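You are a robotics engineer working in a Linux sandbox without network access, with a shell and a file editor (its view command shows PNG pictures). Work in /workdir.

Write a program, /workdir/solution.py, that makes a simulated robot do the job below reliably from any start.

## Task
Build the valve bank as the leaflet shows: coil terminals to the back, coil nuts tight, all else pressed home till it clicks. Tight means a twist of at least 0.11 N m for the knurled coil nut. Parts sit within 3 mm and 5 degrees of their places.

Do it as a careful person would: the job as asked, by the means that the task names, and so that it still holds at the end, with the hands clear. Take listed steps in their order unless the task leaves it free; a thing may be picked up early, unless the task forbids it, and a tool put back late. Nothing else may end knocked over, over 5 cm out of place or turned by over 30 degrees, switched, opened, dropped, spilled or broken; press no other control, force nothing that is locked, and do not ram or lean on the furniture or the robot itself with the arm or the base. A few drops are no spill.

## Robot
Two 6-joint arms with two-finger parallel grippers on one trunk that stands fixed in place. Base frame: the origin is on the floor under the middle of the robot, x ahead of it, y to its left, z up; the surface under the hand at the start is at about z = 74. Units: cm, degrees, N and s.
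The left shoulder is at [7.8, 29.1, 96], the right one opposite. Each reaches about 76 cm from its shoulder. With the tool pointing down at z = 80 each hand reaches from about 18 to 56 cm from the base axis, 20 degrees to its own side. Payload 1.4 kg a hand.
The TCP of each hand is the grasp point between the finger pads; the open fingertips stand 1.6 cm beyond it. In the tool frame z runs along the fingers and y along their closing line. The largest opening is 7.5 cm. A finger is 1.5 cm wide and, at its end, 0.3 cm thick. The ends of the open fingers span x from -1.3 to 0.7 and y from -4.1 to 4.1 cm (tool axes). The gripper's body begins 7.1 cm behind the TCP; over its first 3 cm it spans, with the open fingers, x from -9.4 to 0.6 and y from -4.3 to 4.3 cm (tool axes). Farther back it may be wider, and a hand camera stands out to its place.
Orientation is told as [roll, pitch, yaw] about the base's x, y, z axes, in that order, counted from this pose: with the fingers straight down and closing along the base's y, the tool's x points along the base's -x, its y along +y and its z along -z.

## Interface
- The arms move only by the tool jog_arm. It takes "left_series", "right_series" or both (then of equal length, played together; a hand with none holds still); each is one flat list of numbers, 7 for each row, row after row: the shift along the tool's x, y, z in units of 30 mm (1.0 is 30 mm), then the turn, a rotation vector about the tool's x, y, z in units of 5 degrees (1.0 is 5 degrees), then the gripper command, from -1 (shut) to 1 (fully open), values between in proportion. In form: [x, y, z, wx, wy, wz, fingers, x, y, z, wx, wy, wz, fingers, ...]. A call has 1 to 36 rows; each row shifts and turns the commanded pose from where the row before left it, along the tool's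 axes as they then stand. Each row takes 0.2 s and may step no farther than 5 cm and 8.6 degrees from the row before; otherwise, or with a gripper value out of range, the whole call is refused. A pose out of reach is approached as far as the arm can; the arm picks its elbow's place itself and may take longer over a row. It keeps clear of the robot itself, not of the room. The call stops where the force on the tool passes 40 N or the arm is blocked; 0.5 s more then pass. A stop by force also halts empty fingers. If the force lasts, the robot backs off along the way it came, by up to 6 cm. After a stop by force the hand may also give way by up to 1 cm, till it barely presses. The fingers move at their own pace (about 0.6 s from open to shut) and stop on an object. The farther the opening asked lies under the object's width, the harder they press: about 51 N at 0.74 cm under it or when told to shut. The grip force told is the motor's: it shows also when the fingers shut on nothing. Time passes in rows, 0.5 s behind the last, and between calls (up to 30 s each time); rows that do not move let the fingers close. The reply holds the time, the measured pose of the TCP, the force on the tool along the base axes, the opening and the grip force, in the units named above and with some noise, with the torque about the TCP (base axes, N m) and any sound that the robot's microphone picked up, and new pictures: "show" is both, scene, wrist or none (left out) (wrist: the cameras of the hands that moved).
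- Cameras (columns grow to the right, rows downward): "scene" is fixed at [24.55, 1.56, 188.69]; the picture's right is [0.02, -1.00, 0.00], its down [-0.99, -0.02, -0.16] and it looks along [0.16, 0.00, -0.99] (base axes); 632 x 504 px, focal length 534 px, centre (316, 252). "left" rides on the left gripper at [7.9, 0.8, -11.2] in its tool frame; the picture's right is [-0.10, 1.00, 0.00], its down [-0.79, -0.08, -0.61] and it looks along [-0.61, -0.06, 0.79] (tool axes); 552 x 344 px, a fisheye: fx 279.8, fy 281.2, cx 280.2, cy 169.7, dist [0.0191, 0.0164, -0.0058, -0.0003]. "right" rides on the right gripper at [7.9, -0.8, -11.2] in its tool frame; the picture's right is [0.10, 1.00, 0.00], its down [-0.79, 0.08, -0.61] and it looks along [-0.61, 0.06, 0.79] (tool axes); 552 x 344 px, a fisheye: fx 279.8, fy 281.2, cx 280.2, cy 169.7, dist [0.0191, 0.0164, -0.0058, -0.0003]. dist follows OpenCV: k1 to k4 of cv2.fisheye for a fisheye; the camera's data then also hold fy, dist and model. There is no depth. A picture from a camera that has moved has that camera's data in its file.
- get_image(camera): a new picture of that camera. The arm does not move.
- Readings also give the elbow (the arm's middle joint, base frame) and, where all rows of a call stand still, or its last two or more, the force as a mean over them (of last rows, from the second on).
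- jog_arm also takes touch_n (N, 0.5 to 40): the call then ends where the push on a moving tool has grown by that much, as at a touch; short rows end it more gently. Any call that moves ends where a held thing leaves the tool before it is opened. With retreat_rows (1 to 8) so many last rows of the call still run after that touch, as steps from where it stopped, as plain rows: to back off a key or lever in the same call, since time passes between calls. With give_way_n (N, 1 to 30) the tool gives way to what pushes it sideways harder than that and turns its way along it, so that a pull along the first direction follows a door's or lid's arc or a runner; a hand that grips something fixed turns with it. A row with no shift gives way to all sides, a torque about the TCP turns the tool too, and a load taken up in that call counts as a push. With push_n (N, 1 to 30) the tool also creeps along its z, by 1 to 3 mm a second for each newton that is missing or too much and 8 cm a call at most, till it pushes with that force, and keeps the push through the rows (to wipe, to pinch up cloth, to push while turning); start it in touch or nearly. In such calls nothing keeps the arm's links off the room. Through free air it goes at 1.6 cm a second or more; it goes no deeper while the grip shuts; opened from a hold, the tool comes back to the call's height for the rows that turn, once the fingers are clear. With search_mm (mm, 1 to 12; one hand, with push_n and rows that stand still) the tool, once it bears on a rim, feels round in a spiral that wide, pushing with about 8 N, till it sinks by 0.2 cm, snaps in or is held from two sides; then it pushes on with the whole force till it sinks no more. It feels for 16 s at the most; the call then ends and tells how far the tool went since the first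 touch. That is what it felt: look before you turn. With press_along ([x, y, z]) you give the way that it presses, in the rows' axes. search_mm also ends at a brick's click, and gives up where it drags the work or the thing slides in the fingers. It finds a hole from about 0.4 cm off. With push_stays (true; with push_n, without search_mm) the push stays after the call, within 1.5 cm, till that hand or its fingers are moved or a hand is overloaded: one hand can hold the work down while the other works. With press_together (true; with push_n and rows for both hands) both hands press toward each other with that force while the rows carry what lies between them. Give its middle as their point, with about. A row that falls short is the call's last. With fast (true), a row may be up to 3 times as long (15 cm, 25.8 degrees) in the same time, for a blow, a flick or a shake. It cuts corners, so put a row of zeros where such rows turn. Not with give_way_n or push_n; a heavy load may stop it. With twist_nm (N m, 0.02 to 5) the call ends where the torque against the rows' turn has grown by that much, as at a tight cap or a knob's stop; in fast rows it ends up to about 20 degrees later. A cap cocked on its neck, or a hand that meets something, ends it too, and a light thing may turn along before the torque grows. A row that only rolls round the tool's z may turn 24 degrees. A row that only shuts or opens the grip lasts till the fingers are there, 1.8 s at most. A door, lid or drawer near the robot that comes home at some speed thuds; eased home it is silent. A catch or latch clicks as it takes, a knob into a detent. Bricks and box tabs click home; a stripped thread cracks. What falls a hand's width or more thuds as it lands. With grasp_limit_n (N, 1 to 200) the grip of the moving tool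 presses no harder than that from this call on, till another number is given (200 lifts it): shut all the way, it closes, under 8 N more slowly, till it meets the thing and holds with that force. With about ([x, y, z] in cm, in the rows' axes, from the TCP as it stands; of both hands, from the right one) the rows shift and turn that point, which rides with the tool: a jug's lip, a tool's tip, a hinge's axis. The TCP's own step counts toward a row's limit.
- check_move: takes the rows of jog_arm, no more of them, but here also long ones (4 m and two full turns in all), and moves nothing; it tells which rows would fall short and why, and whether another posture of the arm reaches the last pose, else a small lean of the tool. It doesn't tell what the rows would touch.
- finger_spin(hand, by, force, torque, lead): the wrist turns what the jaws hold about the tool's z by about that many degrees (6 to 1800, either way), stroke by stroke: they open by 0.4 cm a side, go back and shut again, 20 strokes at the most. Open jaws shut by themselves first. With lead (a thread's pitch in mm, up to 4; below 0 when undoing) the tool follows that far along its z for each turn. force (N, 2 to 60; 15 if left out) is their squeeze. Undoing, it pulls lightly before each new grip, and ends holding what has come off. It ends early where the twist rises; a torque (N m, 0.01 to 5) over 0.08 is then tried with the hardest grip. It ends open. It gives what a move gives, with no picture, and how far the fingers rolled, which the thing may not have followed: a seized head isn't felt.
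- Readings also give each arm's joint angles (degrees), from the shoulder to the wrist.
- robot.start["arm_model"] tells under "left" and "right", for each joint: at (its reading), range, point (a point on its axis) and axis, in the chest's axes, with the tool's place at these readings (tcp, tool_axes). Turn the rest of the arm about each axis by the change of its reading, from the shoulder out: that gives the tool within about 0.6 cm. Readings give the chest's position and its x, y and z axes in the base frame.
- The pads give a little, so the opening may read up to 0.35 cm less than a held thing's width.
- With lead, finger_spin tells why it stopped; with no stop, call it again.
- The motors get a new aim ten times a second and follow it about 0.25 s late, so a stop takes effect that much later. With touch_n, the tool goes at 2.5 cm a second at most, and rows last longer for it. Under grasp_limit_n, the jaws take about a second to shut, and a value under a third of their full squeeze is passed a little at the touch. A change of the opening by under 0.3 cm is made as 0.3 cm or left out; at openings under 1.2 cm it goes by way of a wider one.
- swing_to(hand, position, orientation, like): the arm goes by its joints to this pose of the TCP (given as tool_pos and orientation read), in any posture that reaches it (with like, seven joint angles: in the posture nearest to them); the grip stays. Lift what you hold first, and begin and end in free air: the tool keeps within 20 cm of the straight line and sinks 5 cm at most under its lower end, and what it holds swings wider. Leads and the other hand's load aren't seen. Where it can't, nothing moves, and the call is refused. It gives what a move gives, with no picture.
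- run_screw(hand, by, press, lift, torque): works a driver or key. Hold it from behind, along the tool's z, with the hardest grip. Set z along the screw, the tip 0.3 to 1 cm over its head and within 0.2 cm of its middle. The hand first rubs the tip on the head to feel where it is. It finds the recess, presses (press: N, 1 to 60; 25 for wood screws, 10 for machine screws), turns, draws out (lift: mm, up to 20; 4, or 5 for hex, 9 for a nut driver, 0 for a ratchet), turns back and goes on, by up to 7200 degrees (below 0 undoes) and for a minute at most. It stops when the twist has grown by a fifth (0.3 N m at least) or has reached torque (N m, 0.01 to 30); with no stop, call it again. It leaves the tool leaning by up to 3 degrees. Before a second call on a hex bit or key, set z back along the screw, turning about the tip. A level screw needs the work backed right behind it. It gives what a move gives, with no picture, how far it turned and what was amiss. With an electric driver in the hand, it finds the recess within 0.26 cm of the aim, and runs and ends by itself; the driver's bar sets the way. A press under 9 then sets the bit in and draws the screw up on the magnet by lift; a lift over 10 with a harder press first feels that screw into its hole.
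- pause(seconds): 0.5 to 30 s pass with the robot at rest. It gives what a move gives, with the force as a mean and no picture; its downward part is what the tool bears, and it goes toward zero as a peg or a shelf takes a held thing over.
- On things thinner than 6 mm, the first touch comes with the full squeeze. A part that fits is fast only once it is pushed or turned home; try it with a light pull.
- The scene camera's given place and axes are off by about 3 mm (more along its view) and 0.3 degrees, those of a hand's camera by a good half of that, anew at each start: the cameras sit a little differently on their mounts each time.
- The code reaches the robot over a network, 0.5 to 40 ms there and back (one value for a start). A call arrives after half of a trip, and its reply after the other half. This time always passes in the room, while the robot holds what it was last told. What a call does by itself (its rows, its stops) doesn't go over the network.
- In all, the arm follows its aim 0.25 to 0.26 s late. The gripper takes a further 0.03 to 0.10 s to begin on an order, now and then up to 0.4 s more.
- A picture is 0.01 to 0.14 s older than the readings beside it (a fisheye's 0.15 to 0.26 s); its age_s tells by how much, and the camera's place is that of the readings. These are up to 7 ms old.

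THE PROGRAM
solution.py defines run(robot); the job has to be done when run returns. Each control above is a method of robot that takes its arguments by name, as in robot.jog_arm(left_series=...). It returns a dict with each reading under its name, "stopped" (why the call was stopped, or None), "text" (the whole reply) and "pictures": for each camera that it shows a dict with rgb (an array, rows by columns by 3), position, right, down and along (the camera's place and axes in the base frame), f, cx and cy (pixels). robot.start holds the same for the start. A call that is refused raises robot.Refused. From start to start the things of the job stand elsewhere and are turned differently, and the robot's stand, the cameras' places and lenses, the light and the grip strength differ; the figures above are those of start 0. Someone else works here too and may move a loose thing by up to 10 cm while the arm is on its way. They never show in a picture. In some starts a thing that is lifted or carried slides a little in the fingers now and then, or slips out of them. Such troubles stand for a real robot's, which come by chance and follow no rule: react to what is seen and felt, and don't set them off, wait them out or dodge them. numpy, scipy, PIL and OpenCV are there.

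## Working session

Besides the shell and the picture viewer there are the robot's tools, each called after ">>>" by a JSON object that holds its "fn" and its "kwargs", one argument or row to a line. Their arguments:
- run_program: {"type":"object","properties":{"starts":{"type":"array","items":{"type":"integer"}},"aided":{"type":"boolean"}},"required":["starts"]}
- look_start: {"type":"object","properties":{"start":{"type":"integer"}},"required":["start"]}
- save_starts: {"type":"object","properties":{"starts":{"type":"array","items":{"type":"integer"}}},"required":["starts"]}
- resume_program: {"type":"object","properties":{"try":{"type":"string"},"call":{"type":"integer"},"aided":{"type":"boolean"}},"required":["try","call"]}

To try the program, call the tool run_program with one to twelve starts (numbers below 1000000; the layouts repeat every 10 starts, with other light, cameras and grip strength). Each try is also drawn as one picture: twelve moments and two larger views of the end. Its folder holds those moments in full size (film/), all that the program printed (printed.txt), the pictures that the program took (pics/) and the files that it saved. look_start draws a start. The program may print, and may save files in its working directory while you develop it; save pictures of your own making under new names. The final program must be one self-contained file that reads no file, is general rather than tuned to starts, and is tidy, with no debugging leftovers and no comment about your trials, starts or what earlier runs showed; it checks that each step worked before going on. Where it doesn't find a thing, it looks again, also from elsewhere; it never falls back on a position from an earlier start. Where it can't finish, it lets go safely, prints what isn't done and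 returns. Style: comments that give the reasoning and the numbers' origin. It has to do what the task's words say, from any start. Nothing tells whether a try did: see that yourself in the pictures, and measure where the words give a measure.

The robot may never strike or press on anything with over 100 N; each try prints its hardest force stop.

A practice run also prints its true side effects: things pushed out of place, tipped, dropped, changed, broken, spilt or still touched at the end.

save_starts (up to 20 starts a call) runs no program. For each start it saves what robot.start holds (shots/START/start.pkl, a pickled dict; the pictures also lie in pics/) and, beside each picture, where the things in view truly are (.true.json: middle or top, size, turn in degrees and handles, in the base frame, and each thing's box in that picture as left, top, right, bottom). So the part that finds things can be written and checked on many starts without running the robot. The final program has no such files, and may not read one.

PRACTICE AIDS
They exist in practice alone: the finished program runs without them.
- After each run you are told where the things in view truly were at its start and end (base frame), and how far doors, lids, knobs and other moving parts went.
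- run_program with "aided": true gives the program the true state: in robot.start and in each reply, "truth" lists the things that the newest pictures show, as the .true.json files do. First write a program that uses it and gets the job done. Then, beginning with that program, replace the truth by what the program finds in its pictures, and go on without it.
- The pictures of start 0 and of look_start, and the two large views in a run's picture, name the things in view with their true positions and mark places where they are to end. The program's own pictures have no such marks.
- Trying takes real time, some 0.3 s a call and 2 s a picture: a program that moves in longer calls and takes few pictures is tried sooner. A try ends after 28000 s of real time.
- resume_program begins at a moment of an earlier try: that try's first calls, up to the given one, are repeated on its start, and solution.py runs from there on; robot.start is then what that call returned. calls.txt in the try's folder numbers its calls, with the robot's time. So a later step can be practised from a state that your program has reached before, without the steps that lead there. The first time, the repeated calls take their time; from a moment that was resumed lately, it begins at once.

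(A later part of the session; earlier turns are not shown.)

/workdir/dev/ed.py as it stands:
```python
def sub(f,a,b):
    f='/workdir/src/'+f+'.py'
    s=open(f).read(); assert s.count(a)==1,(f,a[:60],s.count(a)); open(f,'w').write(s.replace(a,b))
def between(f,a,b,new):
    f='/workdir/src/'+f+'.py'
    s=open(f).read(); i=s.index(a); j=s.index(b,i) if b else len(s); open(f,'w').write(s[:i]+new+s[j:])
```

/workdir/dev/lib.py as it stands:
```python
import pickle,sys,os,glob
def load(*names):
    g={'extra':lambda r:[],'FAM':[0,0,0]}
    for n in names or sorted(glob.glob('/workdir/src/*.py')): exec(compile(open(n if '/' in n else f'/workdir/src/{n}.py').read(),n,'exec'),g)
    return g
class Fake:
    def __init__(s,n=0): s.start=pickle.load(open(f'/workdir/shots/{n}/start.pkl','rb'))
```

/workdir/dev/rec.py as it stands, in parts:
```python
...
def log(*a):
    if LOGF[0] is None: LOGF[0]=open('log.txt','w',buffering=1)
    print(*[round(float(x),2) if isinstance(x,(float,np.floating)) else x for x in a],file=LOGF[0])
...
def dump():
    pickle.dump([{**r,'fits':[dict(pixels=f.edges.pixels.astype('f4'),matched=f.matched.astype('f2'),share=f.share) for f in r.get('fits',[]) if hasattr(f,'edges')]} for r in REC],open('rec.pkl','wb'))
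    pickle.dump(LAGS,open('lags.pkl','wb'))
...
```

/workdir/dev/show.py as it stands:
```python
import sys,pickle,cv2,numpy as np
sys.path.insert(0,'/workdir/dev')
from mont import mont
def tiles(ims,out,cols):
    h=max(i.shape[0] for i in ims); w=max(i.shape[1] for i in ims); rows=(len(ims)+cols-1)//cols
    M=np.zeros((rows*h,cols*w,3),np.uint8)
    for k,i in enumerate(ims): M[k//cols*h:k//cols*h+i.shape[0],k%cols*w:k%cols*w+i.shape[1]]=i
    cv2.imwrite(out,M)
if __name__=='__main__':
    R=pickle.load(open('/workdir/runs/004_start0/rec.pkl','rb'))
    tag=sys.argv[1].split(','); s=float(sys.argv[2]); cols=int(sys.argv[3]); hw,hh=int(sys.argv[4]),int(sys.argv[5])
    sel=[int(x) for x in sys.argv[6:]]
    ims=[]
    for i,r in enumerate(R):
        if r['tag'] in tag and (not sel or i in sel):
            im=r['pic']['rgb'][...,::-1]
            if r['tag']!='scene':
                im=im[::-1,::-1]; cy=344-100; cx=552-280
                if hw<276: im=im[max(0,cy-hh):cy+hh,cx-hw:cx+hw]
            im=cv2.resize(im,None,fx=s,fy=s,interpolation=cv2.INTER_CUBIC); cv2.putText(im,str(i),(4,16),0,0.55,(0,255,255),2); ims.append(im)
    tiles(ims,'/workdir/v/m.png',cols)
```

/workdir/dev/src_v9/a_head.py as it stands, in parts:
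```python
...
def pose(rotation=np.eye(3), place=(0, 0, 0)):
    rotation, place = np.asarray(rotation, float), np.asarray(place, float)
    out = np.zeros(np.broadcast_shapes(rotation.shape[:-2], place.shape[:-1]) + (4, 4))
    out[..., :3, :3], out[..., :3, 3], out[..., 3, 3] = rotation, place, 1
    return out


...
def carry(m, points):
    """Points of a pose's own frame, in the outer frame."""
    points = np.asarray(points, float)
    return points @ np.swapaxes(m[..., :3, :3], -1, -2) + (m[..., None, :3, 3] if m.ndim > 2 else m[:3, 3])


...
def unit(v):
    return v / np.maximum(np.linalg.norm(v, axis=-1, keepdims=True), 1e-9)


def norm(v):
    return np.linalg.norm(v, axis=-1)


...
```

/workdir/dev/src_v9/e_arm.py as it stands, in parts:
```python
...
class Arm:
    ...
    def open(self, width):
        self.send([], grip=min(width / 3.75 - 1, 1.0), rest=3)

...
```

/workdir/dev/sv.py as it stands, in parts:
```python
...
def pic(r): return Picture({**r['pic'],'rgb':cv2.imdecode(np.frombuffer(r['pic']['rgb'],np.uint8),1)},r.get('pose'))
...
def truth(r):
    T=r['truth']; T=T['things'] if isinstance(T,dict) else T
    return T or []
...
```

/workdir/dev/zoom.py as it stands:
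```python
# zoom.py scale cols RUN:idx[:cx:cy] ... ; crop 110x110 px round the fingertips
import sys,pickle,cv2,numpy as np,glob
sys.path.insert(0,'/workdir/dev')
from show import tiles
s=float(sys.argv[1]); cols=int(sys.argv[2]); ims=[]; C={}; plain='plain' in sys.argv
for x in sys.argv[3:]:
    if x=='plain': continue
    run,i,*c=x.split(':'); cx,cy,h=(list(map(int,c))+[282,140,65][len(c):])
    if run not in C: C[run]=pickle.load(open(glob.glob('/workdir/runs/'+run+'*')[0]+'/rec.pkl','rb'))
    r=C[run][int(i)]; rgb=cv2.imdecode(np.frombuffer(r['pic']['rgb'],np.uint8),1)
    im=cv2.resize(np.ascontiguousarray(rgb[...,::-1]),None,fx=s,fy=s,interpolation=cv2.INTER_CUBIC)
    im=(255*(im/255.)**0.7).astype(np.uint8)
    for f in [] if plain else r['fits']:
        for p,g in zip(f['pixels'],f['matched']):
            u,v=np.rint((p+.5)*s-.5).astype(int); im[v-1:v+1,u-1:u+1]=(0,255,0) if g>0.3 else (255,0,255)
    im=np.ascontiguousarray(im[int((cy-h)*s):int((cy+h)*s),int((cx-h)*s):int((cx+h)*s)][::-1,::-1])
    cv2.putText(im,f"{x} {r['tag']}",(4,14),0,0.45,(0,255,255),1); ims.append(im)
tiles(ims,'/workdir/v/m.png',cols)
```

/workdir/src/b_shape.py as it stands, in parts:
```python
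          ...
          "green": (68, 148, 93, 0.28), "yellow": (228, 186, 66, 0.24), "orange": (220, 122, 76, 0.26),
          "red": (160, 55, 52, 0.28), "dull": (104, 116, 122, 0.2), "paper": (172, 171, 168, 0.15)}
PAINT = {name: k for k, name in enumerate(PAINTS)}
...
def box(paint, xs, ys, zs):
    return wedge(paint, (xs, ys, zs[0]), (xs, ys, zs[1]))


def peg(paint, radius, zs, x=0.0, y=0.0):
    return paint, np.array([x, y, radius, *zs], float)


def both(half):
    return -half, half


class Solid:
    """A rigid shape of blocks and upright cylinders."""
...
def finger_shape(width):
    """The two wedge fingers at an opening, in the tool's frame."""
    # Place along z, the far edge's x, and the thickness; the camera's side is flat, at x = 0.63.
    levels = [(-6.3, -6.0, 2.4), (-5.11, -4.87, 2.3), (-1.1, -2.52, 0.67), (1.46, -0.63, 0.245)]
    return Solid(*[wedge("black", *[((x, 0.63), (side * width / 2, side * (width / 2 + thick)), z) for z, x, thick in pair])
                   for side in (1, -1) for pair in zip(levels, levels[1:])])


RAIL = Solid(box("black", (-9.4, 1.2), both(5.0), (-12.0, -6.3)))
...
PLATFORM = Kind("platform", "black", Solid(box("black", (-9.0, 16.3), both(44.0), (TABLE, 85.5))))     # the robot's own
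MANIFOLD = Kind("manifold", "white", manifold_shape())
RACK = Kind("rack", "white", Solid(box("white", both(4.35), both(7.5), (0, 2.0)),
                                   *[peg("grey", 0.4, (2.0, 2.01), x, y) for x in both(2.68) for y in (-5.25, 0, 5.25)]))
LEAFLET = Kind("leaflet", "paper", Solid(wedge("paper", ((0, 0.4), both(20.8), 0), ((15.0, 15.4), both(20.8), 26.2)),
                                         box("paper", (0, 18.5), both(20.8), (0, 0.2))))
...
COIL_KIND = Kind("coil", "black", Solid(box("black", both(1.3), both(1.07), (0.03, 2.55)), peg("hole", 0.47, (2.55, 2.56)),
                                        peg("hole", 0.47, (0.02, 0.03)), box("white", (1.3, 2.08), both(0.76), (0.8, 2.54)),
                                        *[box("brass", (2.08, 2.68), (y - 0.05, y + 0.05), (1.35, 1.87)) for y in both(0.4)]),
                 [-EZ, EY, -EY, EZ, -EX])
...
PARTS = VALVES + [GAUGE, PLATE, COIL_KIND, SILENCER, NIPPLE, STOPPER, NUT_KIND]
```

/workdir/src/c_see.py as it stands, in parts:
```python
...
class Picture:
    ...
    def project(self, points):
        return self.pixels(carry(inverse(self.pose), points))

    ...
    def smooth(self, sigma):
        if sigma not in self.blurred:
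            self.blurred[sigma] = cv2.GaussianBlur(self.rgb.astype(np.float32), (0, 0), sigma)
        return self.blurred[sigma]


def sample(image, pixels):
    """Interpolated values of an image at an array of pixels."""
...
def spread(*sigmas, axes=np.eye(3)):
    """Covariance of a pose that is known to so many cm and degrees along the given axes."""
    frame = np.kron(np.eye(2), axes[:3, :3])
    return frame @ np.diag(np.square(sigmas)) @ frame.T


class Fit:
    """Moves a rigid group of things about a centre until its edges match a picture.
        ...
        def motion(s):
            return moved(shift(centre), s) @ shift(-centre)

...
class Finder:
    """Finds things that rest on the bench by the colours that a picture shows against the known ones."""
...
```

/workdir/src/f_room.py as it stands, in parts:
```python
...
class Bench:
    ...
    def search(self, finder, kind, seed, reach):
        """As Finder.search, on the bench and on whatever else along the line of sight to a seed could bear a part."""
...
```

View /workdir/v/m.png

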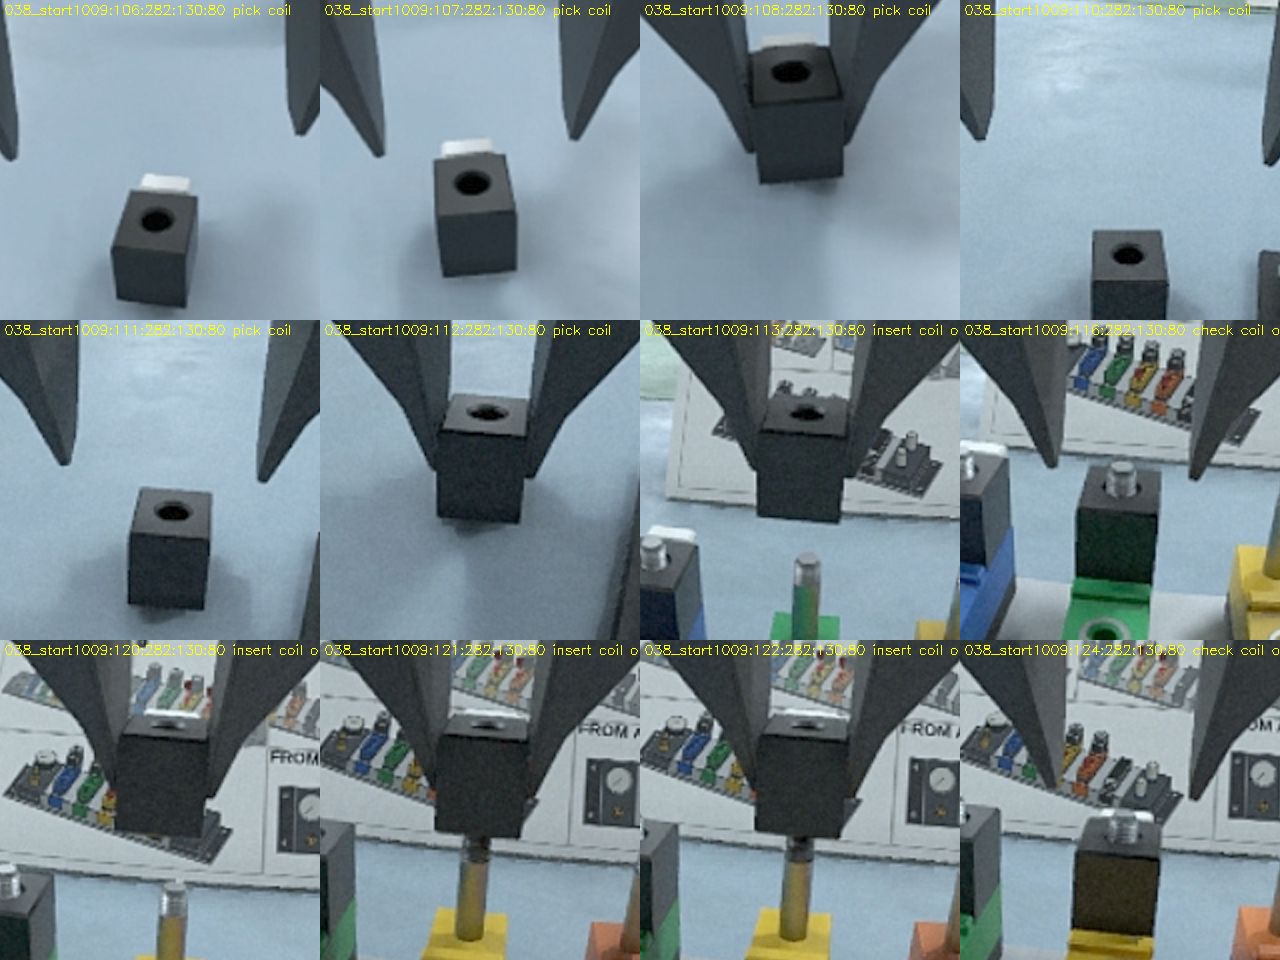

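```bash
cd /workdir/dev; cat > c1.py <<'E'
import glob,re,numpy as np,sys
kind,alt=sys.argv[1],int(sys.argv[2])
rows=[]
for d in sorted(glob.glob('/workdir/runs/03[5678]_*')):
    try: L=open(d+'/log.txt').read().split('\n')
    except: continue
    lean=None
    for i,l in enumerate(L):
        if l.startswith('   pick '+kind): lean=float(re.search(r'lean (\S+)',l)[1])
        if re.match(r'    look \d+ (pick|confirm) '+kind,l):
            r={}
            for m in L[i+1:i+9]:
                if m.startswith('      rest'): w=m.split(); r[int(w[1])]=(float(w[2]),float(w[4]),int(w[5]))
                if m.startswith('    look'): break
            if 0 in r: rows.append((lean,r[0][1],r.get(alt,(0,0))[1],r.get(alt,(0,0))[0]/0.7/r[0][0],l.split()[2],d[-13:]+':'+l.split()[1]))
for r in sorted(rows,key=lambda r:-r[3])[:14]: print(*[round(x,2) if isinstance(x,float) else x for x in r])
print(len(rows),np.percentile([r[3] for r in rows],[10,25,50,75,90]))
print(sorted([round(r[2]-r[1],2) for r in rows])[-12:])
E
python3 c1.py coil 3; python3 c1.py nut 2;  python3 c1.py plate 3
```

```text
50.0 0.65 0.69 1.24 pick s/036_start59:99
30.0 0.68 0.79 1.23 pick 038_start1009:110
40.0 0.69 0.84 1.21 pick 038_start1009:12
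30.0 0.8 0.87 1.16 pick s/037_start69:24
20.0 0.74 0.89 1.09 pick s/036_start58:147
0.0 0.72 0.65 1.06 pick s/036_start59:121
30.0 0.75 0.87 1.05 pick s/036_start59:10
0.0 0.78 0.62 1.05 pick s/037_start64:103
30.0 0.9 0.92 1.0 pick s/036_start50:13
0.0 0.88 0.69 0.99 pick 038_start1009:125
-0.0 0.77 0.55 0.99 pick 038_start1018:111
-0.0 0.76 0.53 0.98 pick s/037_start78:193
0.0 0.79 0.58 0.98 pick 038_start1018:92
-0.0 0.81 0.5 0.97 pick s/037_start69:103
184 [0.8421952  0.86691634 0.88993422 0.91258654 0.95750573]
[0.08, 0.08, 0.08, 0.08, 0.09, 0.09, 0.1, 0.11, 0.11, 0.12, 0.15, 0.15]
None 0.0 0.0 1.51 confirm s/036_start58:46
None 0.0 0.0 1.47 confirm s/036_start58:47
10.0 0.42 0.17 1.44 confirm s/036_start58:406
None 0.15 0.16 1.43 confirm 038_start1002:77
10.0 0.26 0.2 1.42 confirm s/036_start58:431
10.0 0.39 0.22 1.41 confirm s/037_start78:334
10.0 0.25 0.29 1.4 confirm s/036_start58:381
40.0 0.42 0.26 1.36 confirm s/037_start78:663
10.0 0.27 0.16 1.31 confirm s/036_start58:519
10.0 0.28 0.27 1.3 confirm s/036_start58:325
10.0 0.31 0.27 1.28 confirm s/036_start58:565
20.0 0.3 0.36 1.28 confirm s/037_start68:536
20.0 0.42 0.37 1.28 confirm s/037_start68:540
10.0 0.29 0.27 1.27 confirm s/036_start58:568
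386 [0.86384447 0.91554645 0.95235804 0.98945504 1.07030724]
[0.08, 0.09, 0.09, 0.09, 0.09, 0.1, 0.11, 0.12, 0.13, 0.18, 0.19, 0.28]
-40.0 0.16 0.22 1.21 pick s/037_start78:131
-40.0 0.17 0.23 1.2 pick s/037_start78:127
-40.0 0.16 0.22 1.17 pick s/037_start78:119
-40.0 0.19 0.24 1.17 pick s/037_start78:117
-40.0 0.21 0.27 1.15 pick s/037_start78:121
-40.0 0.21 0.26 1.15 pick s/037_start78:129
-30.0 0.66 0.99 1.15 pick s/037_start78:163
10.0 0.7 0.92 1.12 pick s/037_start78:162
20.0 0.9 0.88 1.0 pick 038_start1002:198
30.0 0.98 0.77 0.98 pick s/036_start54:63
20.0 0.95 0.83 0.97 pick 038_start1007:9
10.0 0.93 0.74 0.96 pick s/037_start64:75
31.18 0.83 0.62 0.95 pick s/037_start64:71
30.0 0.97 0.75 0.94 pick 038_start1004:54
108 [0.         0.80269054 0.85970221 0.89999167 0.96263738]
[0.0, 0.0, 0.01, 0.05, 0.05, 0.06, 0.06, 0.06, 0.06, 0.19, 0.22, 0.33]
```

```bash
cd /workdir; python3 dev/zoom.py 1.6 4 036_start59:99:282:160:100 038_start1009:12:282:160:100 037_start69:24:282:160:100 036_start58:147:282:160:100 036_start59:121:282:160:100 036_start59:10:282:160:100 037_start64:103:282:160:100 036_start50:13:282:160:100 plain; for x in 036_start59:99 038_start1009:12 037_start69:24 036_start58:147 036_start59:121 036_start59:10 037_start64:103; do grep -A8 "look ${x#*:} pick" runs/${x%:*}/log.txt | grep -v "poise\|obs\|pulse" | cut -c1-150; done
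```

```text
    look 99 pick coil 1188.5
      rest 0 35.21 1.55 0.65 161
      rest 3 30.45 1.46 0.69 131
      rest 1 20.52 1.05 0.69 109
      find coil [0.79 1.05 0.  ] 0
   pick coil R [42.97 26.98 75.26] lean 50.0 yaw 45.21 w 2.14 $ 2.66 6.64 True False
    look 100 pick coil 1193.0
    look 12 pick coil 191.5
      rest 0 33.6 2.12 0.69 262
      rest 3 28.51 1.96 0.84 139
      find coil [-0.53 -0.26 -0.  ] 0
   pick coil R [58.27  1.35 75.27] lean 30.0 yaw 23.06 w 2.14 $ 4.74 22.99 False False
    look 13 pick coil 196.3
    look 24 pick coil 354.2
      rest 0 33.78 2.56 0.8 222
      rest 3 27.42 2.19 0.87 130
      find coil [0. 0. 0.] 0
   pick coil R [57.4   1.22 75.26] lean 30.0 yaw 24.15 w 2.14 $ 5.88 24.11 False False
    look 25 pick coil 358.6
    look 147 pick coil 1892.5
      rest 0 26.69 2.32 0.74 183
      rest 3 20.29 1.92 0.89 112
      rest 2 13.87 1.06 0.3 127
      find coil [ 0.  0. -0.] 0
   pick coil L [49.94 12.98 75.27] lean 20.0 yaw -12.38 w 2.14 $ 1.11 18.73 False False
    look 148 pick coil 1896.9
    look 121 pick coil 1471.3
      rest 0 30.22 3.05 0.72 231
      rest 3 22.46 2.34 0.65 160
      rest 2 15.33 1.36 0.36 162
      find coil [-0.26 -0.26 -0.  ] 0
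   pick coil L [33.78 -0.03 75.26] lean -0.0 yaw 0.74 w 2.14 $ 0.11 15.77 False False
    look 122 pick coil 1475.7
    look 10 pick coil 183.5
      rest 0 37.97 2.84 0.75 227
      rest 3 28.02 2.23 0.87 130
      find coil [-0.26  0.   -0.  ] 0
   pick coil R [59.19  0.07 75.26] lean 30.0 yaw 23.61 w 2.14 $ 5.91 24.15 False False
    look 11 pick coil 187.8
    look 103 pick coil 1099.0
      rest 0 41.4 4.21 0.78 235
      rest 3 30.36 2.95 0.62 233
      rest 1 21.46 1.94 0.28 178
      rest 2 20.96 1.74 0.42 164
      find coil [-0.26  0.53 -0.  ] 0
   pick coil L [45.03 42.67 75.27] lean -0.0 yaw -54.75 w 2.14 $ 0.11 17.02 False False
    look 104 pick coil 1103.1
```

View /workdir/v/m.png

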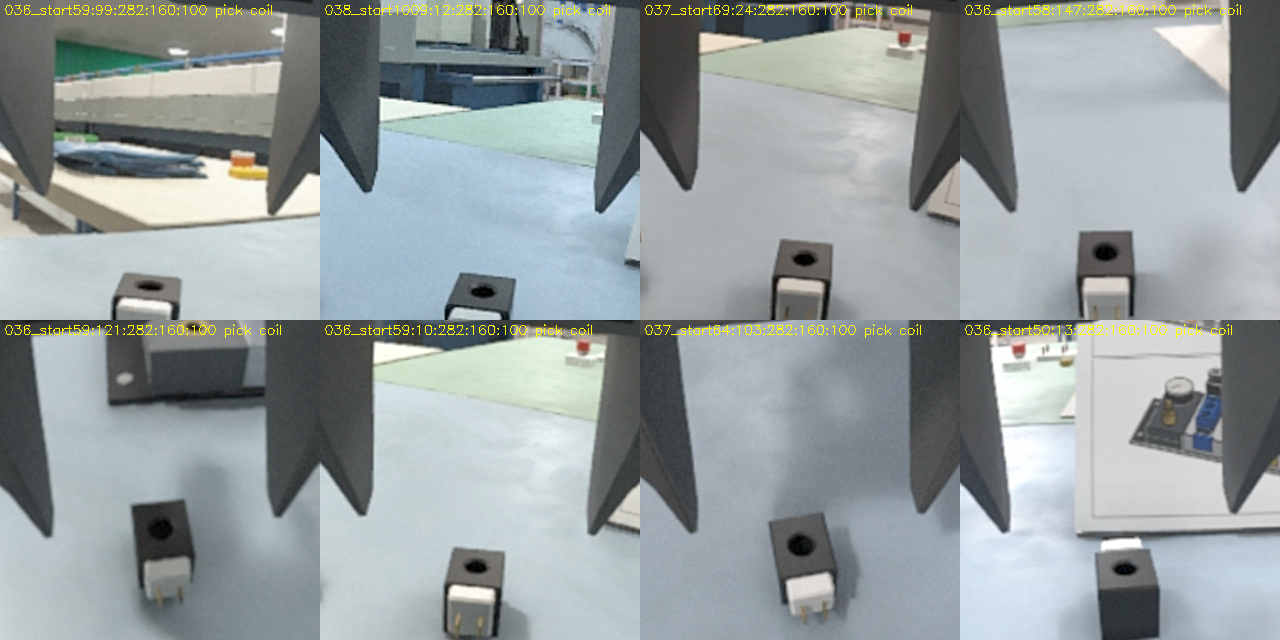

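```bash
cd /workdir/dev; cat > c2.py <<'E'
from sv import *
rows=[]
for d in sorted(glob.glob('/workdir/runs/'+sys.argv[1]+'*')):
    try: R=pickle.load(open(d+'/rec.pkl','rb')); M=pickle.load(open(d+'/map.pkl','rb'))
    except: continue
    K={k.name:k for k in PARTS+[MANIFOLD,RACK,LEAFLET,PLATFORM]}
    L=open(d+'/log.txt').read().split('\n'); mid=None
    for i,l in enumerate(L):
        if l.startswith('   pick coil'): mid=np.array(re.search(r'\[(.*?)\]',l)[1].split(),float)
        m=re.match(r'    look (\d+) pick coil',l)
        if m and any(x.startswith('      rest') for x in L[i+1:i+3]):
            r=R[int(m[1])]; P=pic(r); known=[(K[n].solid,p) for n,p in M if n in('manifold','rack','leaflet')]+[(finger_shape(r['width']),r['tool']),(RAIL,r['tool'])]
            F=Finder(P,known,lambda p:(p[...,0]>18)&(p[...,0]<83))
            s,_,place=F.search(COIL_KIND,mid,2.0,[0]); c=carry(place,COIL_KIND.solid.middle); yaw=np.degrees(np.arctan2(place[1,0],place[0,0]))
            s3=F.search(COIL_KIND,c,0.5,[3],[yaw])[0]/0.7; s0=F.search(COIL_KIND,c,0.5,[0],[yaw])[0]
            v=unit(F.eye-c); rows.append((s3/s0,s0,s3,np.degrees(np.arcsin(v[2])),np.degrees(np.arccos(unit(v[:2])@place[:2,0])),d[-13:]+':'+m[1]))
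for r in sorted(rows,reverse=True)[:16]: print(*[round(float(x),2) if not isinstance(x,str) else x for x in r])
print(len(rows),np.percentile([r[0] for r in rows],[10,25,50,75,90]).round(2).tolist())
pickle.dump(rows,open('/tmp/c2'+sys.argv[1][:3]+'.pkl','wb'))
E
(python3 c2.py 038_ > /tmp/a.txt &  python3 c2.py '03[67]_' > /tmp/b.txt; wait); cat /tmp/a.txt /tmp/b.txt
```

```text
1.3 34.11 44.31 41.51 176.08 038_start1009:110
0.98 32.12 31.5 63.16 2.7 038_start1018:92
0.96 33.34 32.13 63.67 0.11 038_start1009:125
0.96 34.74 33.44 64.57 12.89 038_start1004:92
0.96 30.81 29.65 64.12 3.32 038_start1008:86
0.9 32.5 29.28 63.56 12.42 038_start1018:111
0.9 30.08 27.05 63.6 4.91 038_start1008:110
0.9 62.64 56.31 31.69 176.61 038_start1000:94
0.9 43.12 38.76 68.78 179.52 038_start1018:80
0.9 44.91 40.25 54.44 174.7 038_start1000:71
0.9 48.13 43.13 42.28 177.58 038_start1000:14
0.89 55.39 49.04 40.18 179.4 038_start1007:93
0.88 74.14 65.5 25.14 170.97 038_start1005:82
0.88 76.35 67.17 32.49 149.72 038_start1006:11
0.88 93.8 82.51 21.73 177.51 038_start1007:86
0.88 47.38 41.65 51.82 176.38 038_start1007:79
63 [0.79, 0.81, 0.84, 0.88, 0.9]
1.41 30.01 42.31 22.62 176.77 s/036_start59:99
1.0 50.05 50.05 36.86 177.06 s/036_start50:13
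0.99 33.2 32.72 63.19 9.68 s/036_start59:121
0.97 31.31 30.51 64.42 6.2 s/037_start78:193
0.95 29.79 28.2 64.81 6.52 s/037_start78:217
0.95 34.98 33.07 63.2 2.82 s/037_start68:95
0.94 41.86 39.29 67.68 168.69 s/036_start58:135
0.94 33.25 31.12 63.04 7.84 s/037_start68:114
0.93 42.76 39.89 67.86 170.35 s/037_start68:84
0.93 38.17 35.36 66.03 4.8 s/037_start64:103
0.92 47.98 44.17 54.91 167.71 s/036_start58:158
0.92 87.37 80.26 20.98 175.37 s/037_start67:83
0.91 40.72 37.17 64.96 8.96 s/036_start54:95
0.91 45.64 41.63 54.57 153.08 s/037_start66:74
0.91 27.55 25.09 62.9 6.52 s/036_start58:166
0.9 48.36 43.47 55.79 160.22 s/036_start56:74
113 [0.82, 0.83, 0.86, 0.88, 0.92]
```

```bash
cd /workdir; sed -n '/look 98 /,/look 108 /p' runs/036_start59/log.txt | grep -v "poise\|pulse\|lower\|press " | cut -c1-170; python3 dev/zoom.py 1.3 4 036_start59:99:282:190:140 036_start59:100:282:190:140 036_start59:101:282:190:140 036_start59:102:282:190:140; cat > /tmp/t.py <<'E'
import pickle,numpy as np
R=pickle.load(open('/workdir/runs/036_start59/rec.pkl','rb'))
for i in (99,101,103,105,len(R)-1):
    T=R[i]['truth']; T=T['things'] if isinstance(T,dict) else T
    print(i,[(x['centre'],x['yaw'],x['tilt']) for x in T or [] if 'plug-on' in x['name']])
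E
python3 /tmp/t.py
```

```text
    look 98 pick coil 1165.8
      rest 0 38.27 3.79 0.64 170
      rest 3 24.59 2.65 0.64 154
      find coil [ 0.79  1.32 -0.  ] 0
      obs 1 2.6 reach 19 share 0.61 160 [-0.09 -0.15 -0.05 -0.02  0.04 -0.3 ]
   pick coil R [42.17 25.86 75.26] lean 50.0 yaw 52.21 w 2.14 $ 1.8 5.78 True False
    look 99 pick coil 1188.5
      rest 0 35.21 1.55 0.65 161
      rest 3 30.45 1.46 0.69 131
      rest 1 20.52 1.05 0.69 109
      find coil [0.79 1.05 0.  ] 0
      obs 1 2.6 reach 19 share 0.6 153 [ 0.02  0.09 -0.02  0.02 -0.04  0.21]
   pick coil R [42.97 26.98 75.26] lean 50.0 yaw 45.21 w 2.14 $ 2.66 6.64 True False
    look 100 pick coil 1193.0
      obs 1 2.6 reach 21 share 0.54 182 [ 0.02 -0.04  0.09  0.11 -0.07  2.56]
      touch False 0.73 0.54
    grasp coil width 2.12 2.14 58.0 [ 0.1  -0.01  0.15  0.04  0.35 -0.15]
    look 101 pick coil 1200.3
      held 0 0.0 0.6 86 [-0.15 -0.15  0.07 -0.11  0.08 -0.06]
    look 102 insert coil on the orange valve 1209.6
      obs 1 20.7 reach 11 share 0.53 15 [ 0.01  0.01  0.01  0.02 -0.02 -0.01]
      obs 1 5.0 reach 11 share 0.74 86 [-0.08 -0.1  -0.04  0.3   0.02 -0.15]
      held 0 0.0 0.58 82 [-0.    0.    0.01  0.01  0.03 -0.02]
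    look 103 insert coil on the orange valve 1222.9
      obs 1 20.7 reach 9 share 0.79 134 [ 0.11  0.05  0.1   0.04 -0.14  0.02]
      obs 1 5.0 reach 5 share 0.84 184 [ 0.01 -0.   -0.01 -0.13  0.17  0.02]
      held 0 0.0 0.57 82 [-0.01  0.    0.   -0.01  0.02 -0.01]
    look 104 insert coil on the orange valve 1225.4
      obs 1 20.7 reach 5 share 0.78 109 [-0.01 -0.05  0.01 -0.04  0.02 -0.06]
      obs 1 5.0 reach 5 share 0.85 176 [ 0.01 -0.02 -0.02 -0.02  0.06 -0.09]
      held 0 0.0 0.59 81 [ 0.   -0.   -0.   -0.03 -0.08  0.01]
    entry 2 [ 0.2   0.05  0.91  0.02 -0.86  0.13]
   !! ['the right tool went since the first touch: [-0.09, -0.09, 0.01]']
      search [0.19 0.   3.04] 1246.7
    pressed coil on the orange valve False False [0.19 0.   3.04 0.84 0.51 1.37]
    look 105 insert coil on the orange valve 1249.8
      obs 1 20.7 reach 8 share 0.83 46 [ 0.02 -0.03  0.02 -0.01 -0.03 -0.06]
      obs 1 5.0 reach 6 share 0.81 122 [-0.01 -0.01 -0.01  0.06  0.05  0.05]
      held 0 0.0 0.61 82 [-0.01  0.    0.   -0.04  0.   -0.01]
    look 106 insert coil on the orange valve 1261.5
      obs 1 20.7 reach 8 share 0.79 132 [ 0.03  0.05  0.03  0.03 -0.04 -0.  ]
      obs 1 5.0 reach 6 share 0.87 200 [ 0.01  0.   -0.02 -0.11  0.18  0.02]
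      held 0 0.0 0.68 84 [-0.02 -0.    0.    0.06  0.28 -0.03]
    look 107 insert coil on the orange valve 1265.0
      obs 1 20.7 reach 5 share 0.8 132 [-0.02 -0.04  0.01 -0.    0.01 -0.03]
      obs 1 5.0 reach 5 share 0.86 192 [ 0.01 -0.01 -0.02  0.02  0.14  0.05]
      held 0 0.0 0.61 81 [-0.    0.01 -0.    0.05  0.07 -0.03]
    entry 2 [0.23 0.04 0.51 1.56 0.26 0.19]
   !! ['the right tool went since the first touch: [-0.03, -0.08, 0.01]']
      search [0.41 0.01 3.05] 1286.2
    pressed coil on the orange valve False False [0.41 0.01 3.05 2.86 1.46 1.42]
    look 108 insert coil on the orange valve 1289.4
99 [([40.9, 25.9, 75.3], 143.0, 0), ([51.6, -17.0, 81.7], -89.0, 0), ([51.6, -12.2, 81.7], -91.0, 0), ([51.6, -7.4, 81.7], -90.0, 0)]
101 [([40.7, 26.0, 75.3], 137.0, 1), ([51.6, -17.0, 81.7], -89.0, 0), ([51.6, -12.2, 81.7], -91.0, 0), ([51.6, -7.4, 81.7], -90.0, 0)]
103 [([49.2, -21.7, 85.9], 91.0, 1), ([51.6, -17.0, 81.7], -89.0, 0), ([51.6, -12.2, 81.7], -91.0, 0), ([51.6, -7.4, 81.7], -90.0, 0)]
105 [([49.5, -21.8, 87.3], 92.0, 2), ([51.6, -17.0, 81.7], -89.0, 0), ([51.6, -12.2, 81.7], -91.0, 0), ([51.6, -7.4, 81.7], -90.0, 0)]
298 [([51.6, -21.7, 81.7], -89.0, 0), ([51.6, -17.0, 81.8], -91.0, 0), ([51.6, -12.2, 81.7], -91.0, 0), ([51.6, -7.4, 81.7], -90.0, 0)]
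```

View /workdir/v/m.png

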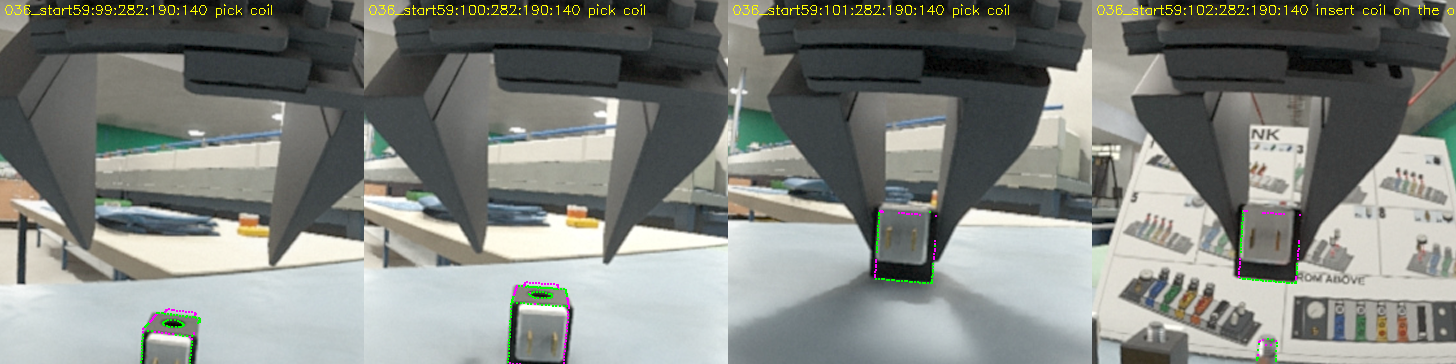

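```bash
cd /workdir/dev; cat > c3.py <<'E'
# collects coil looks with truth
from sv import *
out=[]
for d in sorted(glob.glob('/workdir/runs/03[4567]_*')):
    try: R=pickle.load(open(d+'/rec.pkl','rb')); M=pickle.load(open(d+'/map.pkl','rb'))
    except: continue
    L=open(d+'/log.txt').read().split('\n'); mid=None
    for i,l in enumerate(L):
        if l.startswith('   pick coil'): mid=np.array(re.search(r'\[(.*?)\]',l)[1].split(),float)
        m=re.match(r'    look (\d+) pick coil',l)
        if m and any(x.startswith('      rest') for x in L[i+1:i+3]) and int(m[1])<len(R):
            r=R[int(m[1])]; T=[x for x in truth(r) if 'plug-on' in x['name']]
            if not T: continue
            x=min(T,key=lambda x:norm(np.array(x['centre'])-mid))
            if norm(np.array(x['centre'])-mid)<3.5: out.append(dict(name=d[-11:]+':'+m[1],r={k:r[k] for k in('pic','pose','tool','width')},M=[(n,p) for n,p in M if n in('manifold','rack','leaflet')],mid=mid,yaw=x['yaw']+90,tilt=x['tilt']))
R=pickle.load(open('/workdir/runs/038_start1009/rec.pkl','rb')); M=pickle.load(open('/workdir/runs/038_start1009/map.pkl','rb'))
for i in (110,111): out.append(dict(name='1009:%d'%i,r={k:R[i][k] for k in('pic','pose','tool','width')},M=[(n,p) for n,p in M if n in('manifold','rack','leaflet')],mid=np.array([49.8,7.4,75.3]),yaw=13,tilt=180))
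pickle.dump(out,open('/tmp/coils.pkl','wb')); print(len(out),sorted({o['tilt'] for o in out}))
K={k.name:k for k in PARTS+[MANIFOLD,RACK,LEAFLET,PLATFORM]}
for o in out:
    r=o['r']; P=pic(r); known=[(K[n].solid,p) for n,p in o['M']]+[(finger_shape(r['width']),r['tool']),(RAIL,r['tool'])]
    F=Finder(P,known,lambda p:(p[...,0]>18)&(p[...,0]<83)); v=unit(F.eye-o['mid'])
    if o['tilt']<5 and v[:2]@[np.cos(np.radians(o['yaw'])),np.sin(np.radians(o['yaw']))]>0.3:
        s,_,place=F.search(COIL_KIND,o['mid'],2.0,[0],[o['yaw']]); f=Fit(P,[(COIL_KIND.solid,place)],known,carry(place,[0,0,1.3]),spread(0.3, 0.3, 0.4, 1, 1, 8),7,2.5); place=f.motion@place
        c=lambda p:(sample(P.smooth(1.0),P.project(carry(place,np.array([p]))))[0]*F.gain).round()
        print(o['name'],round(np.degrees(np.arcsin(v[2]))),'face',c((2.08,0,2.1)),c((2.08,0,1.3)),'top',c((1.7,0,2.54)),'black top',c((-0.9,0,2.55)),round(f.share,2))
E
python3 c3.py
```

```text
162 [0, 180]
034_start28:149 64 face [90. 96. 97.] [83. 90. 92.] top [179. 180. 178.] black top [70. 69. 69.] 0.7
034_start28:168 64 face [106. 111. 111.] [ 94.  99. 100.] top [206. 204. 197.] black top [44. 46. 47.] 0.75
034_start34:134 64 face [151. 151. 148.] [125. 127. 127.] top [253. 247. 241.] black top [78. 77. 76.] 0.72
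034_start49:14 41 face [65. 72. 73.] [63. 71. 72.] top [221. 216. 209.] black top [76. 77. 75.] 0.77
034_start49:101 63 face [93. 99. 99.] [70. 78. 80.] top [163. 164. 159.] black top [18. 17. 16.] 0.76
036_start54:95 64 face [156. 158. 154.] [137. 141. 139.] top [256. 251. 247.] black top [78. 78. 78.] 0.8
036_start58:147 50 face [ 91.  98. 102.] [88. 96. 99.] top [183. 184. 181.] black top [62. 62. 62.] 0.71
036_start58:166 63 face [ 93. 101. 104.] [83. 93. 96.] top [181. 184. 182.] black top [29. 29. 29.] 0.8
036_start59:10 40 face [66. 72. 72.] [65. 71. 73.] top [229. 226. 221.] black top [74. 74. 73.] 0.74
036_start59:98 63 face [83. 90. 92.] [68. 76. 79.] top [144. 146. 148.] black top [42. 41. 40.] 0.77
036_start59:99 25 face [82. 91. 96.] [70. 78. 82.] top [209. 215. 221.] black top [79. 82. 83.] 0.75
036_start59:121 63 face [84. 90. 92.] [79. 87. 90.] top [120. 122. 121.] black top [22. 23. 23.] 0.71
037_start64:103 64 face [161. 160. 157.] [134. 137. 136.] top [260. 255. 248.] black top [76. 76. 76.] 0.78
037_start68:95 63 face [89. 97. 99.] [84. 91. 95.] top [149. 146. 140.] black top [30. 30. 30.] 0.78
037_start68:114 63 face [88. 94. 95.] [83. 89. 93.] top [177. 175. 171.] black top [21. 21. 20.] 0.81
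037_start69:24 41 face [68. 74. 77.] [66. 72. 76.] top [211. 209. 206.] black top [80. 80. 80.] 0.79
037_start69:103 63 face [ 99. 107. 110.] [81. 92. 97.] top [177. 183. 182.] black top [32. 33. 34.] 0.81
037_start78:193 64 face [ 92.  99. 103.] [ 88.  98. 102.] top [138. 137. 134.] black top [29. 30. 29.] 0.76
037_start78:217 64 face [89. 95. 98.] [83. 90. 95.] top [175. 177. 174.] black top [20. 20. 18.] 0.82
```

```bash
cd /workdir; PYTHONPATH=dev python3 - <<'E'
from ed import *
sub('b_shape','''"dull": (104, 116, 122, 0.2), "paper"''','''"dull": (104, 116, 122, 0.2), "shaded": (112, 117, 119, 0.4),
          "paper"''')
E
cd dev; cat > c4.py <<'E'
from sv import *
D=pickle.load(open('/tmp/coils.pkl','rb')); K={k.name:k for k in PARTS+[MANIFOLD,RACK,LEAFLET,PLATFORM]}
def shape(mode,paint):
    base=[box("black", both(1.3), both(1.07), (0.03, 2.55)), peg("hole", 0.47, (2.55, 2.56)),peg("hole", 0.47, (0.02, 0.03)),*[box("brass", (2.08, 2.68), (y - 0.05, y + 0.05), (1.35, 1.87)) for y in both(0.4)]]
    if mode=='old': return Solid(*base,box("white", (1.3, 2.08), both(0.76), (0.8, 2.54)))
    if mode=='face': return Solid(*base,box("white", (1.3, 2.07), both(0.76), (0.8, 2.54)),box(paint, (1.3, 2.08), both(0.75), (0.81, 2.53)))
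    if mode=='all': return Solid(*base,box("white", (1.3, 2.07), both(0.75), (0.8, 2.54)),box(paint, (1.3, 2.08), both(0.76), (0.81, 2.53)))
FF=[]
for o in D[::1]:
    r=o['r']; P=pic(r); known=[(K[n].solid,p) for n,p in o['M']]+[(finger_shape(r['width']),r['tool']),(RAIL,r['tool'])]
    v=unit(P.pose[:3,3]-o['mid']); a=v[:2]@[np.cos(np.radians(o['yaw'])),np.sin(np.radians(o['yaw']))]
    if a>-0.8 or o['tilt']>90 or len(FF)%3==0 or hash(o['name'])%3==0: FF.append((o,Finder(P,known,lambda p:(p[...,0]>18)&(p[...,0]<83))))
print(len(FF))
for a in sys.argv[1:]:
    COIL_KIND.solid=shape(*a.split(',')); rows=[]
    for o,F in FF:
        y=o['yaw']; S=lambda k,y:F.search(COIL_KIND,o['mid'],2.0,[k],[y-8,y,y+8])[0]/(0.7 if k else 1)
        s=[S(0,y),S(0,y+180),S(3,y),S(3,y+180)]; rows.append((o['name'],o['tilt'],s))
    up=[r for r in rows if r[1]<90]
    print(a,'reversed',[(r[0][-10:],round(float(r[2][1]/r[2][0]),2)) for r in sorted(up,key=lambda r:-r[2][1]/r[2][0])[:4]])
    print('   flipped',[(r[0][-10:],round(float(max(r[2][2:])/r[2][0]),2)) for r in sorted(up,key=lambda r:-max(r[2][2:])/r[2][0])[:5]])
    print('   down',[np.round(r[2]).tolist() for r in rows if r[1]>90],flush=True)
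E
(PYTHONHASHSEED=1 python3 c4.py old,x face,grey face,shaded > /tmp/a.txt &  PYTHONHASHSEED=1 python3 c4.py all,grey all,shaded face,steel > /tmp/b.txt; wait); cat /tmp/a.txt /tmp/b.txt
```

```text
150
old,x reversed [('start59:98', 1.37), ('start69:24', 0.92), ('start59:10', 0.83), ('start59:99', 0.8)]
   flipped [('start59:98', 1.21), ('start69:24', 1.19), ('start59:99', 1.15), ('start59:10', 1.06), ('start49:14', 1.05)]
   down [[33.0, 33.0, 44.0, 33.0], [32.0, 29.0, 42.0, 29.0]]
face,grey reversed [('start59:98', 1.09), ('start66:96', 0.77), ('start17:76', 0.75), ('start67:75', 0.75)]
   flipped [('tart59:121', 1.04), ('tart28:149', 1.0), ('start50:13', 1.0), ('tart64:103', 0.98), ('tart34:134', 0.96)]
   down [[33.0, 35.0, 44.0, 35.0], [32.0, 32.0, 42.0, 32.0]]
face,shaded reversed [('start59:98', 1.02), ('start50:13', 0.83), ('start66:96', 0.82), ('start17:76', 0.82)]
   flipped [('tart59:121', 1.03), ('tart28:149', 1.0), ('start50:13', 1.0), ('tart64:103', 0.97), ('tart34:134', 0.94)]
   down [[33.0, 38.0, 44.0, 38.0], [32.0, 35.0, 42.0, 35.0]]
150
all,grey reversed [('start59:98', 1.07), ('start66:96', 0.77), ('tart28:185', 0.75), ('start17:76', 0.75)]
   flipped [('tart59:121', 1.03), ('start50:13', 1.0), ('tart28:149', 0.99), ('tart34:134', 0.97), ('tart64:103', 0.96)]
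   down [[33.0, 35.0, 44.0, 35.0], [32.0, 32.0, 42.0, 32.0]]
all,shaded reversed [('start59:98', 1.01), ('start66:96', 0.82), ('start50:13', 0.82), ('start17:76', 0.82)]
   flipped [('tart59:121', 1.03), ('start50:13', 1.0), ('tart28:149', 0.98), ('tart64:103', 0.95), ('tart34:134', 0.95)]
   down [[34.0, 38.0, 44.0, 38.0], [32.0, 35.0, 42.0, 35.0]]
face,steel reversed [('start59:98', 1.23), ('start66:96', 0.72), ('start67:75', 0.71), ('start17:76', 0.71)]
   flipped [('start59:98', 1.07), ('tart59:121', 1.04), ('start50:13', 1.0), ('tart64:103', 1.0), ('tart28:149', 0.97)]
   down [[33.0, 33.0, 44.0, 31.0], [32.0, 29.0, 42.0, 28.0]]
```

```bash
cd /workdir; python3 dev/zoom.py 2.5 3 036_start59:98:282:160:70 036_start59:121:282:190:70 034_start28:149:282:190:70 plain; cd dev; python3 - <<'E'
s=open('c4.py').read()
s=s.replace('def shape(mode,paint):','def shape(mode,paint,top="white"):').replace('''box("white", (1.3, 2.07)''','''box(top, (1.3, 2.07)''')
open('c4.py','w').write(s)
E
(PYTHONHASHSEED=1 python3 c4.py all,shaded,cream all,grey,cream  > /tmp/a.txt &  PYTHONHASHSEED=1 python3 c4.py all,shaded,paper all,shaded,steel > /tmp/b.txt; wait); cat /tmp/a.txt /tmp/b.txt
```

```text
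150
all,shaded,cream reversed [('start59:98', 0.96), ('start16:90', 0.89), ('start66:96', 0.87), ('start17:76', 0.87)]
   flipped [('tart59:121', 1.01), ('start50:13', 1.0), ('start17:95', 0.98), ('tart28:149', 0.97), ('tart78:204', 0.97)]
   down [[34.0, 38.0, 44.0, 38.0], [31.0, 35.0, 42.0, 35.0]]
all,grey,cream reversed [('start59:98', 1.02), ('start66:96', 0.81), ('start16:90', 0.81), ('start17:76', 0.8)]
   flipped [('tart59:121', 1.02), ('start50:13', 1.0), ('start17:95', 0.98), ('tart78:204', 0.97), ('tart28:149', 0.97)]
   down [[34.0, 35.0, 44.0, 35.0], [31.0, 32.0, 42.0, 32.0]]
150
all,shaded,paper reversed [('start59:98', 0.92), ('tart28:185', 0.85), ('start17:76', 0.84), ('start67:75', 0.84)]
   flipped [('tart59:121', 1.05), ('start50:13', 1.0), ('tart64:103', 0.99), ('tart28:149', 0.98), ('tart34:134', 0.97)]
   down [[33.0, 38.0, 44.0, 38.0], [32.0, 35.0, 42.0, 35.0]]
all,shaded,steel reversed [('start50:13', 0.98), ('start67:94', 0.93), ('tart58:139', 0.91), ('start53:78', 0.9)]
   flipped [('start50:13', 1.03), ('tart64:103', 0.98), ('tart28:149', 0.97), ('tart34:134', 0.97), ('tart59:121', 0.97)]
   down [[40.0, 40.0, 44.0, 40.0], [41.0, 37.0, 42.0, 36.0]]
```

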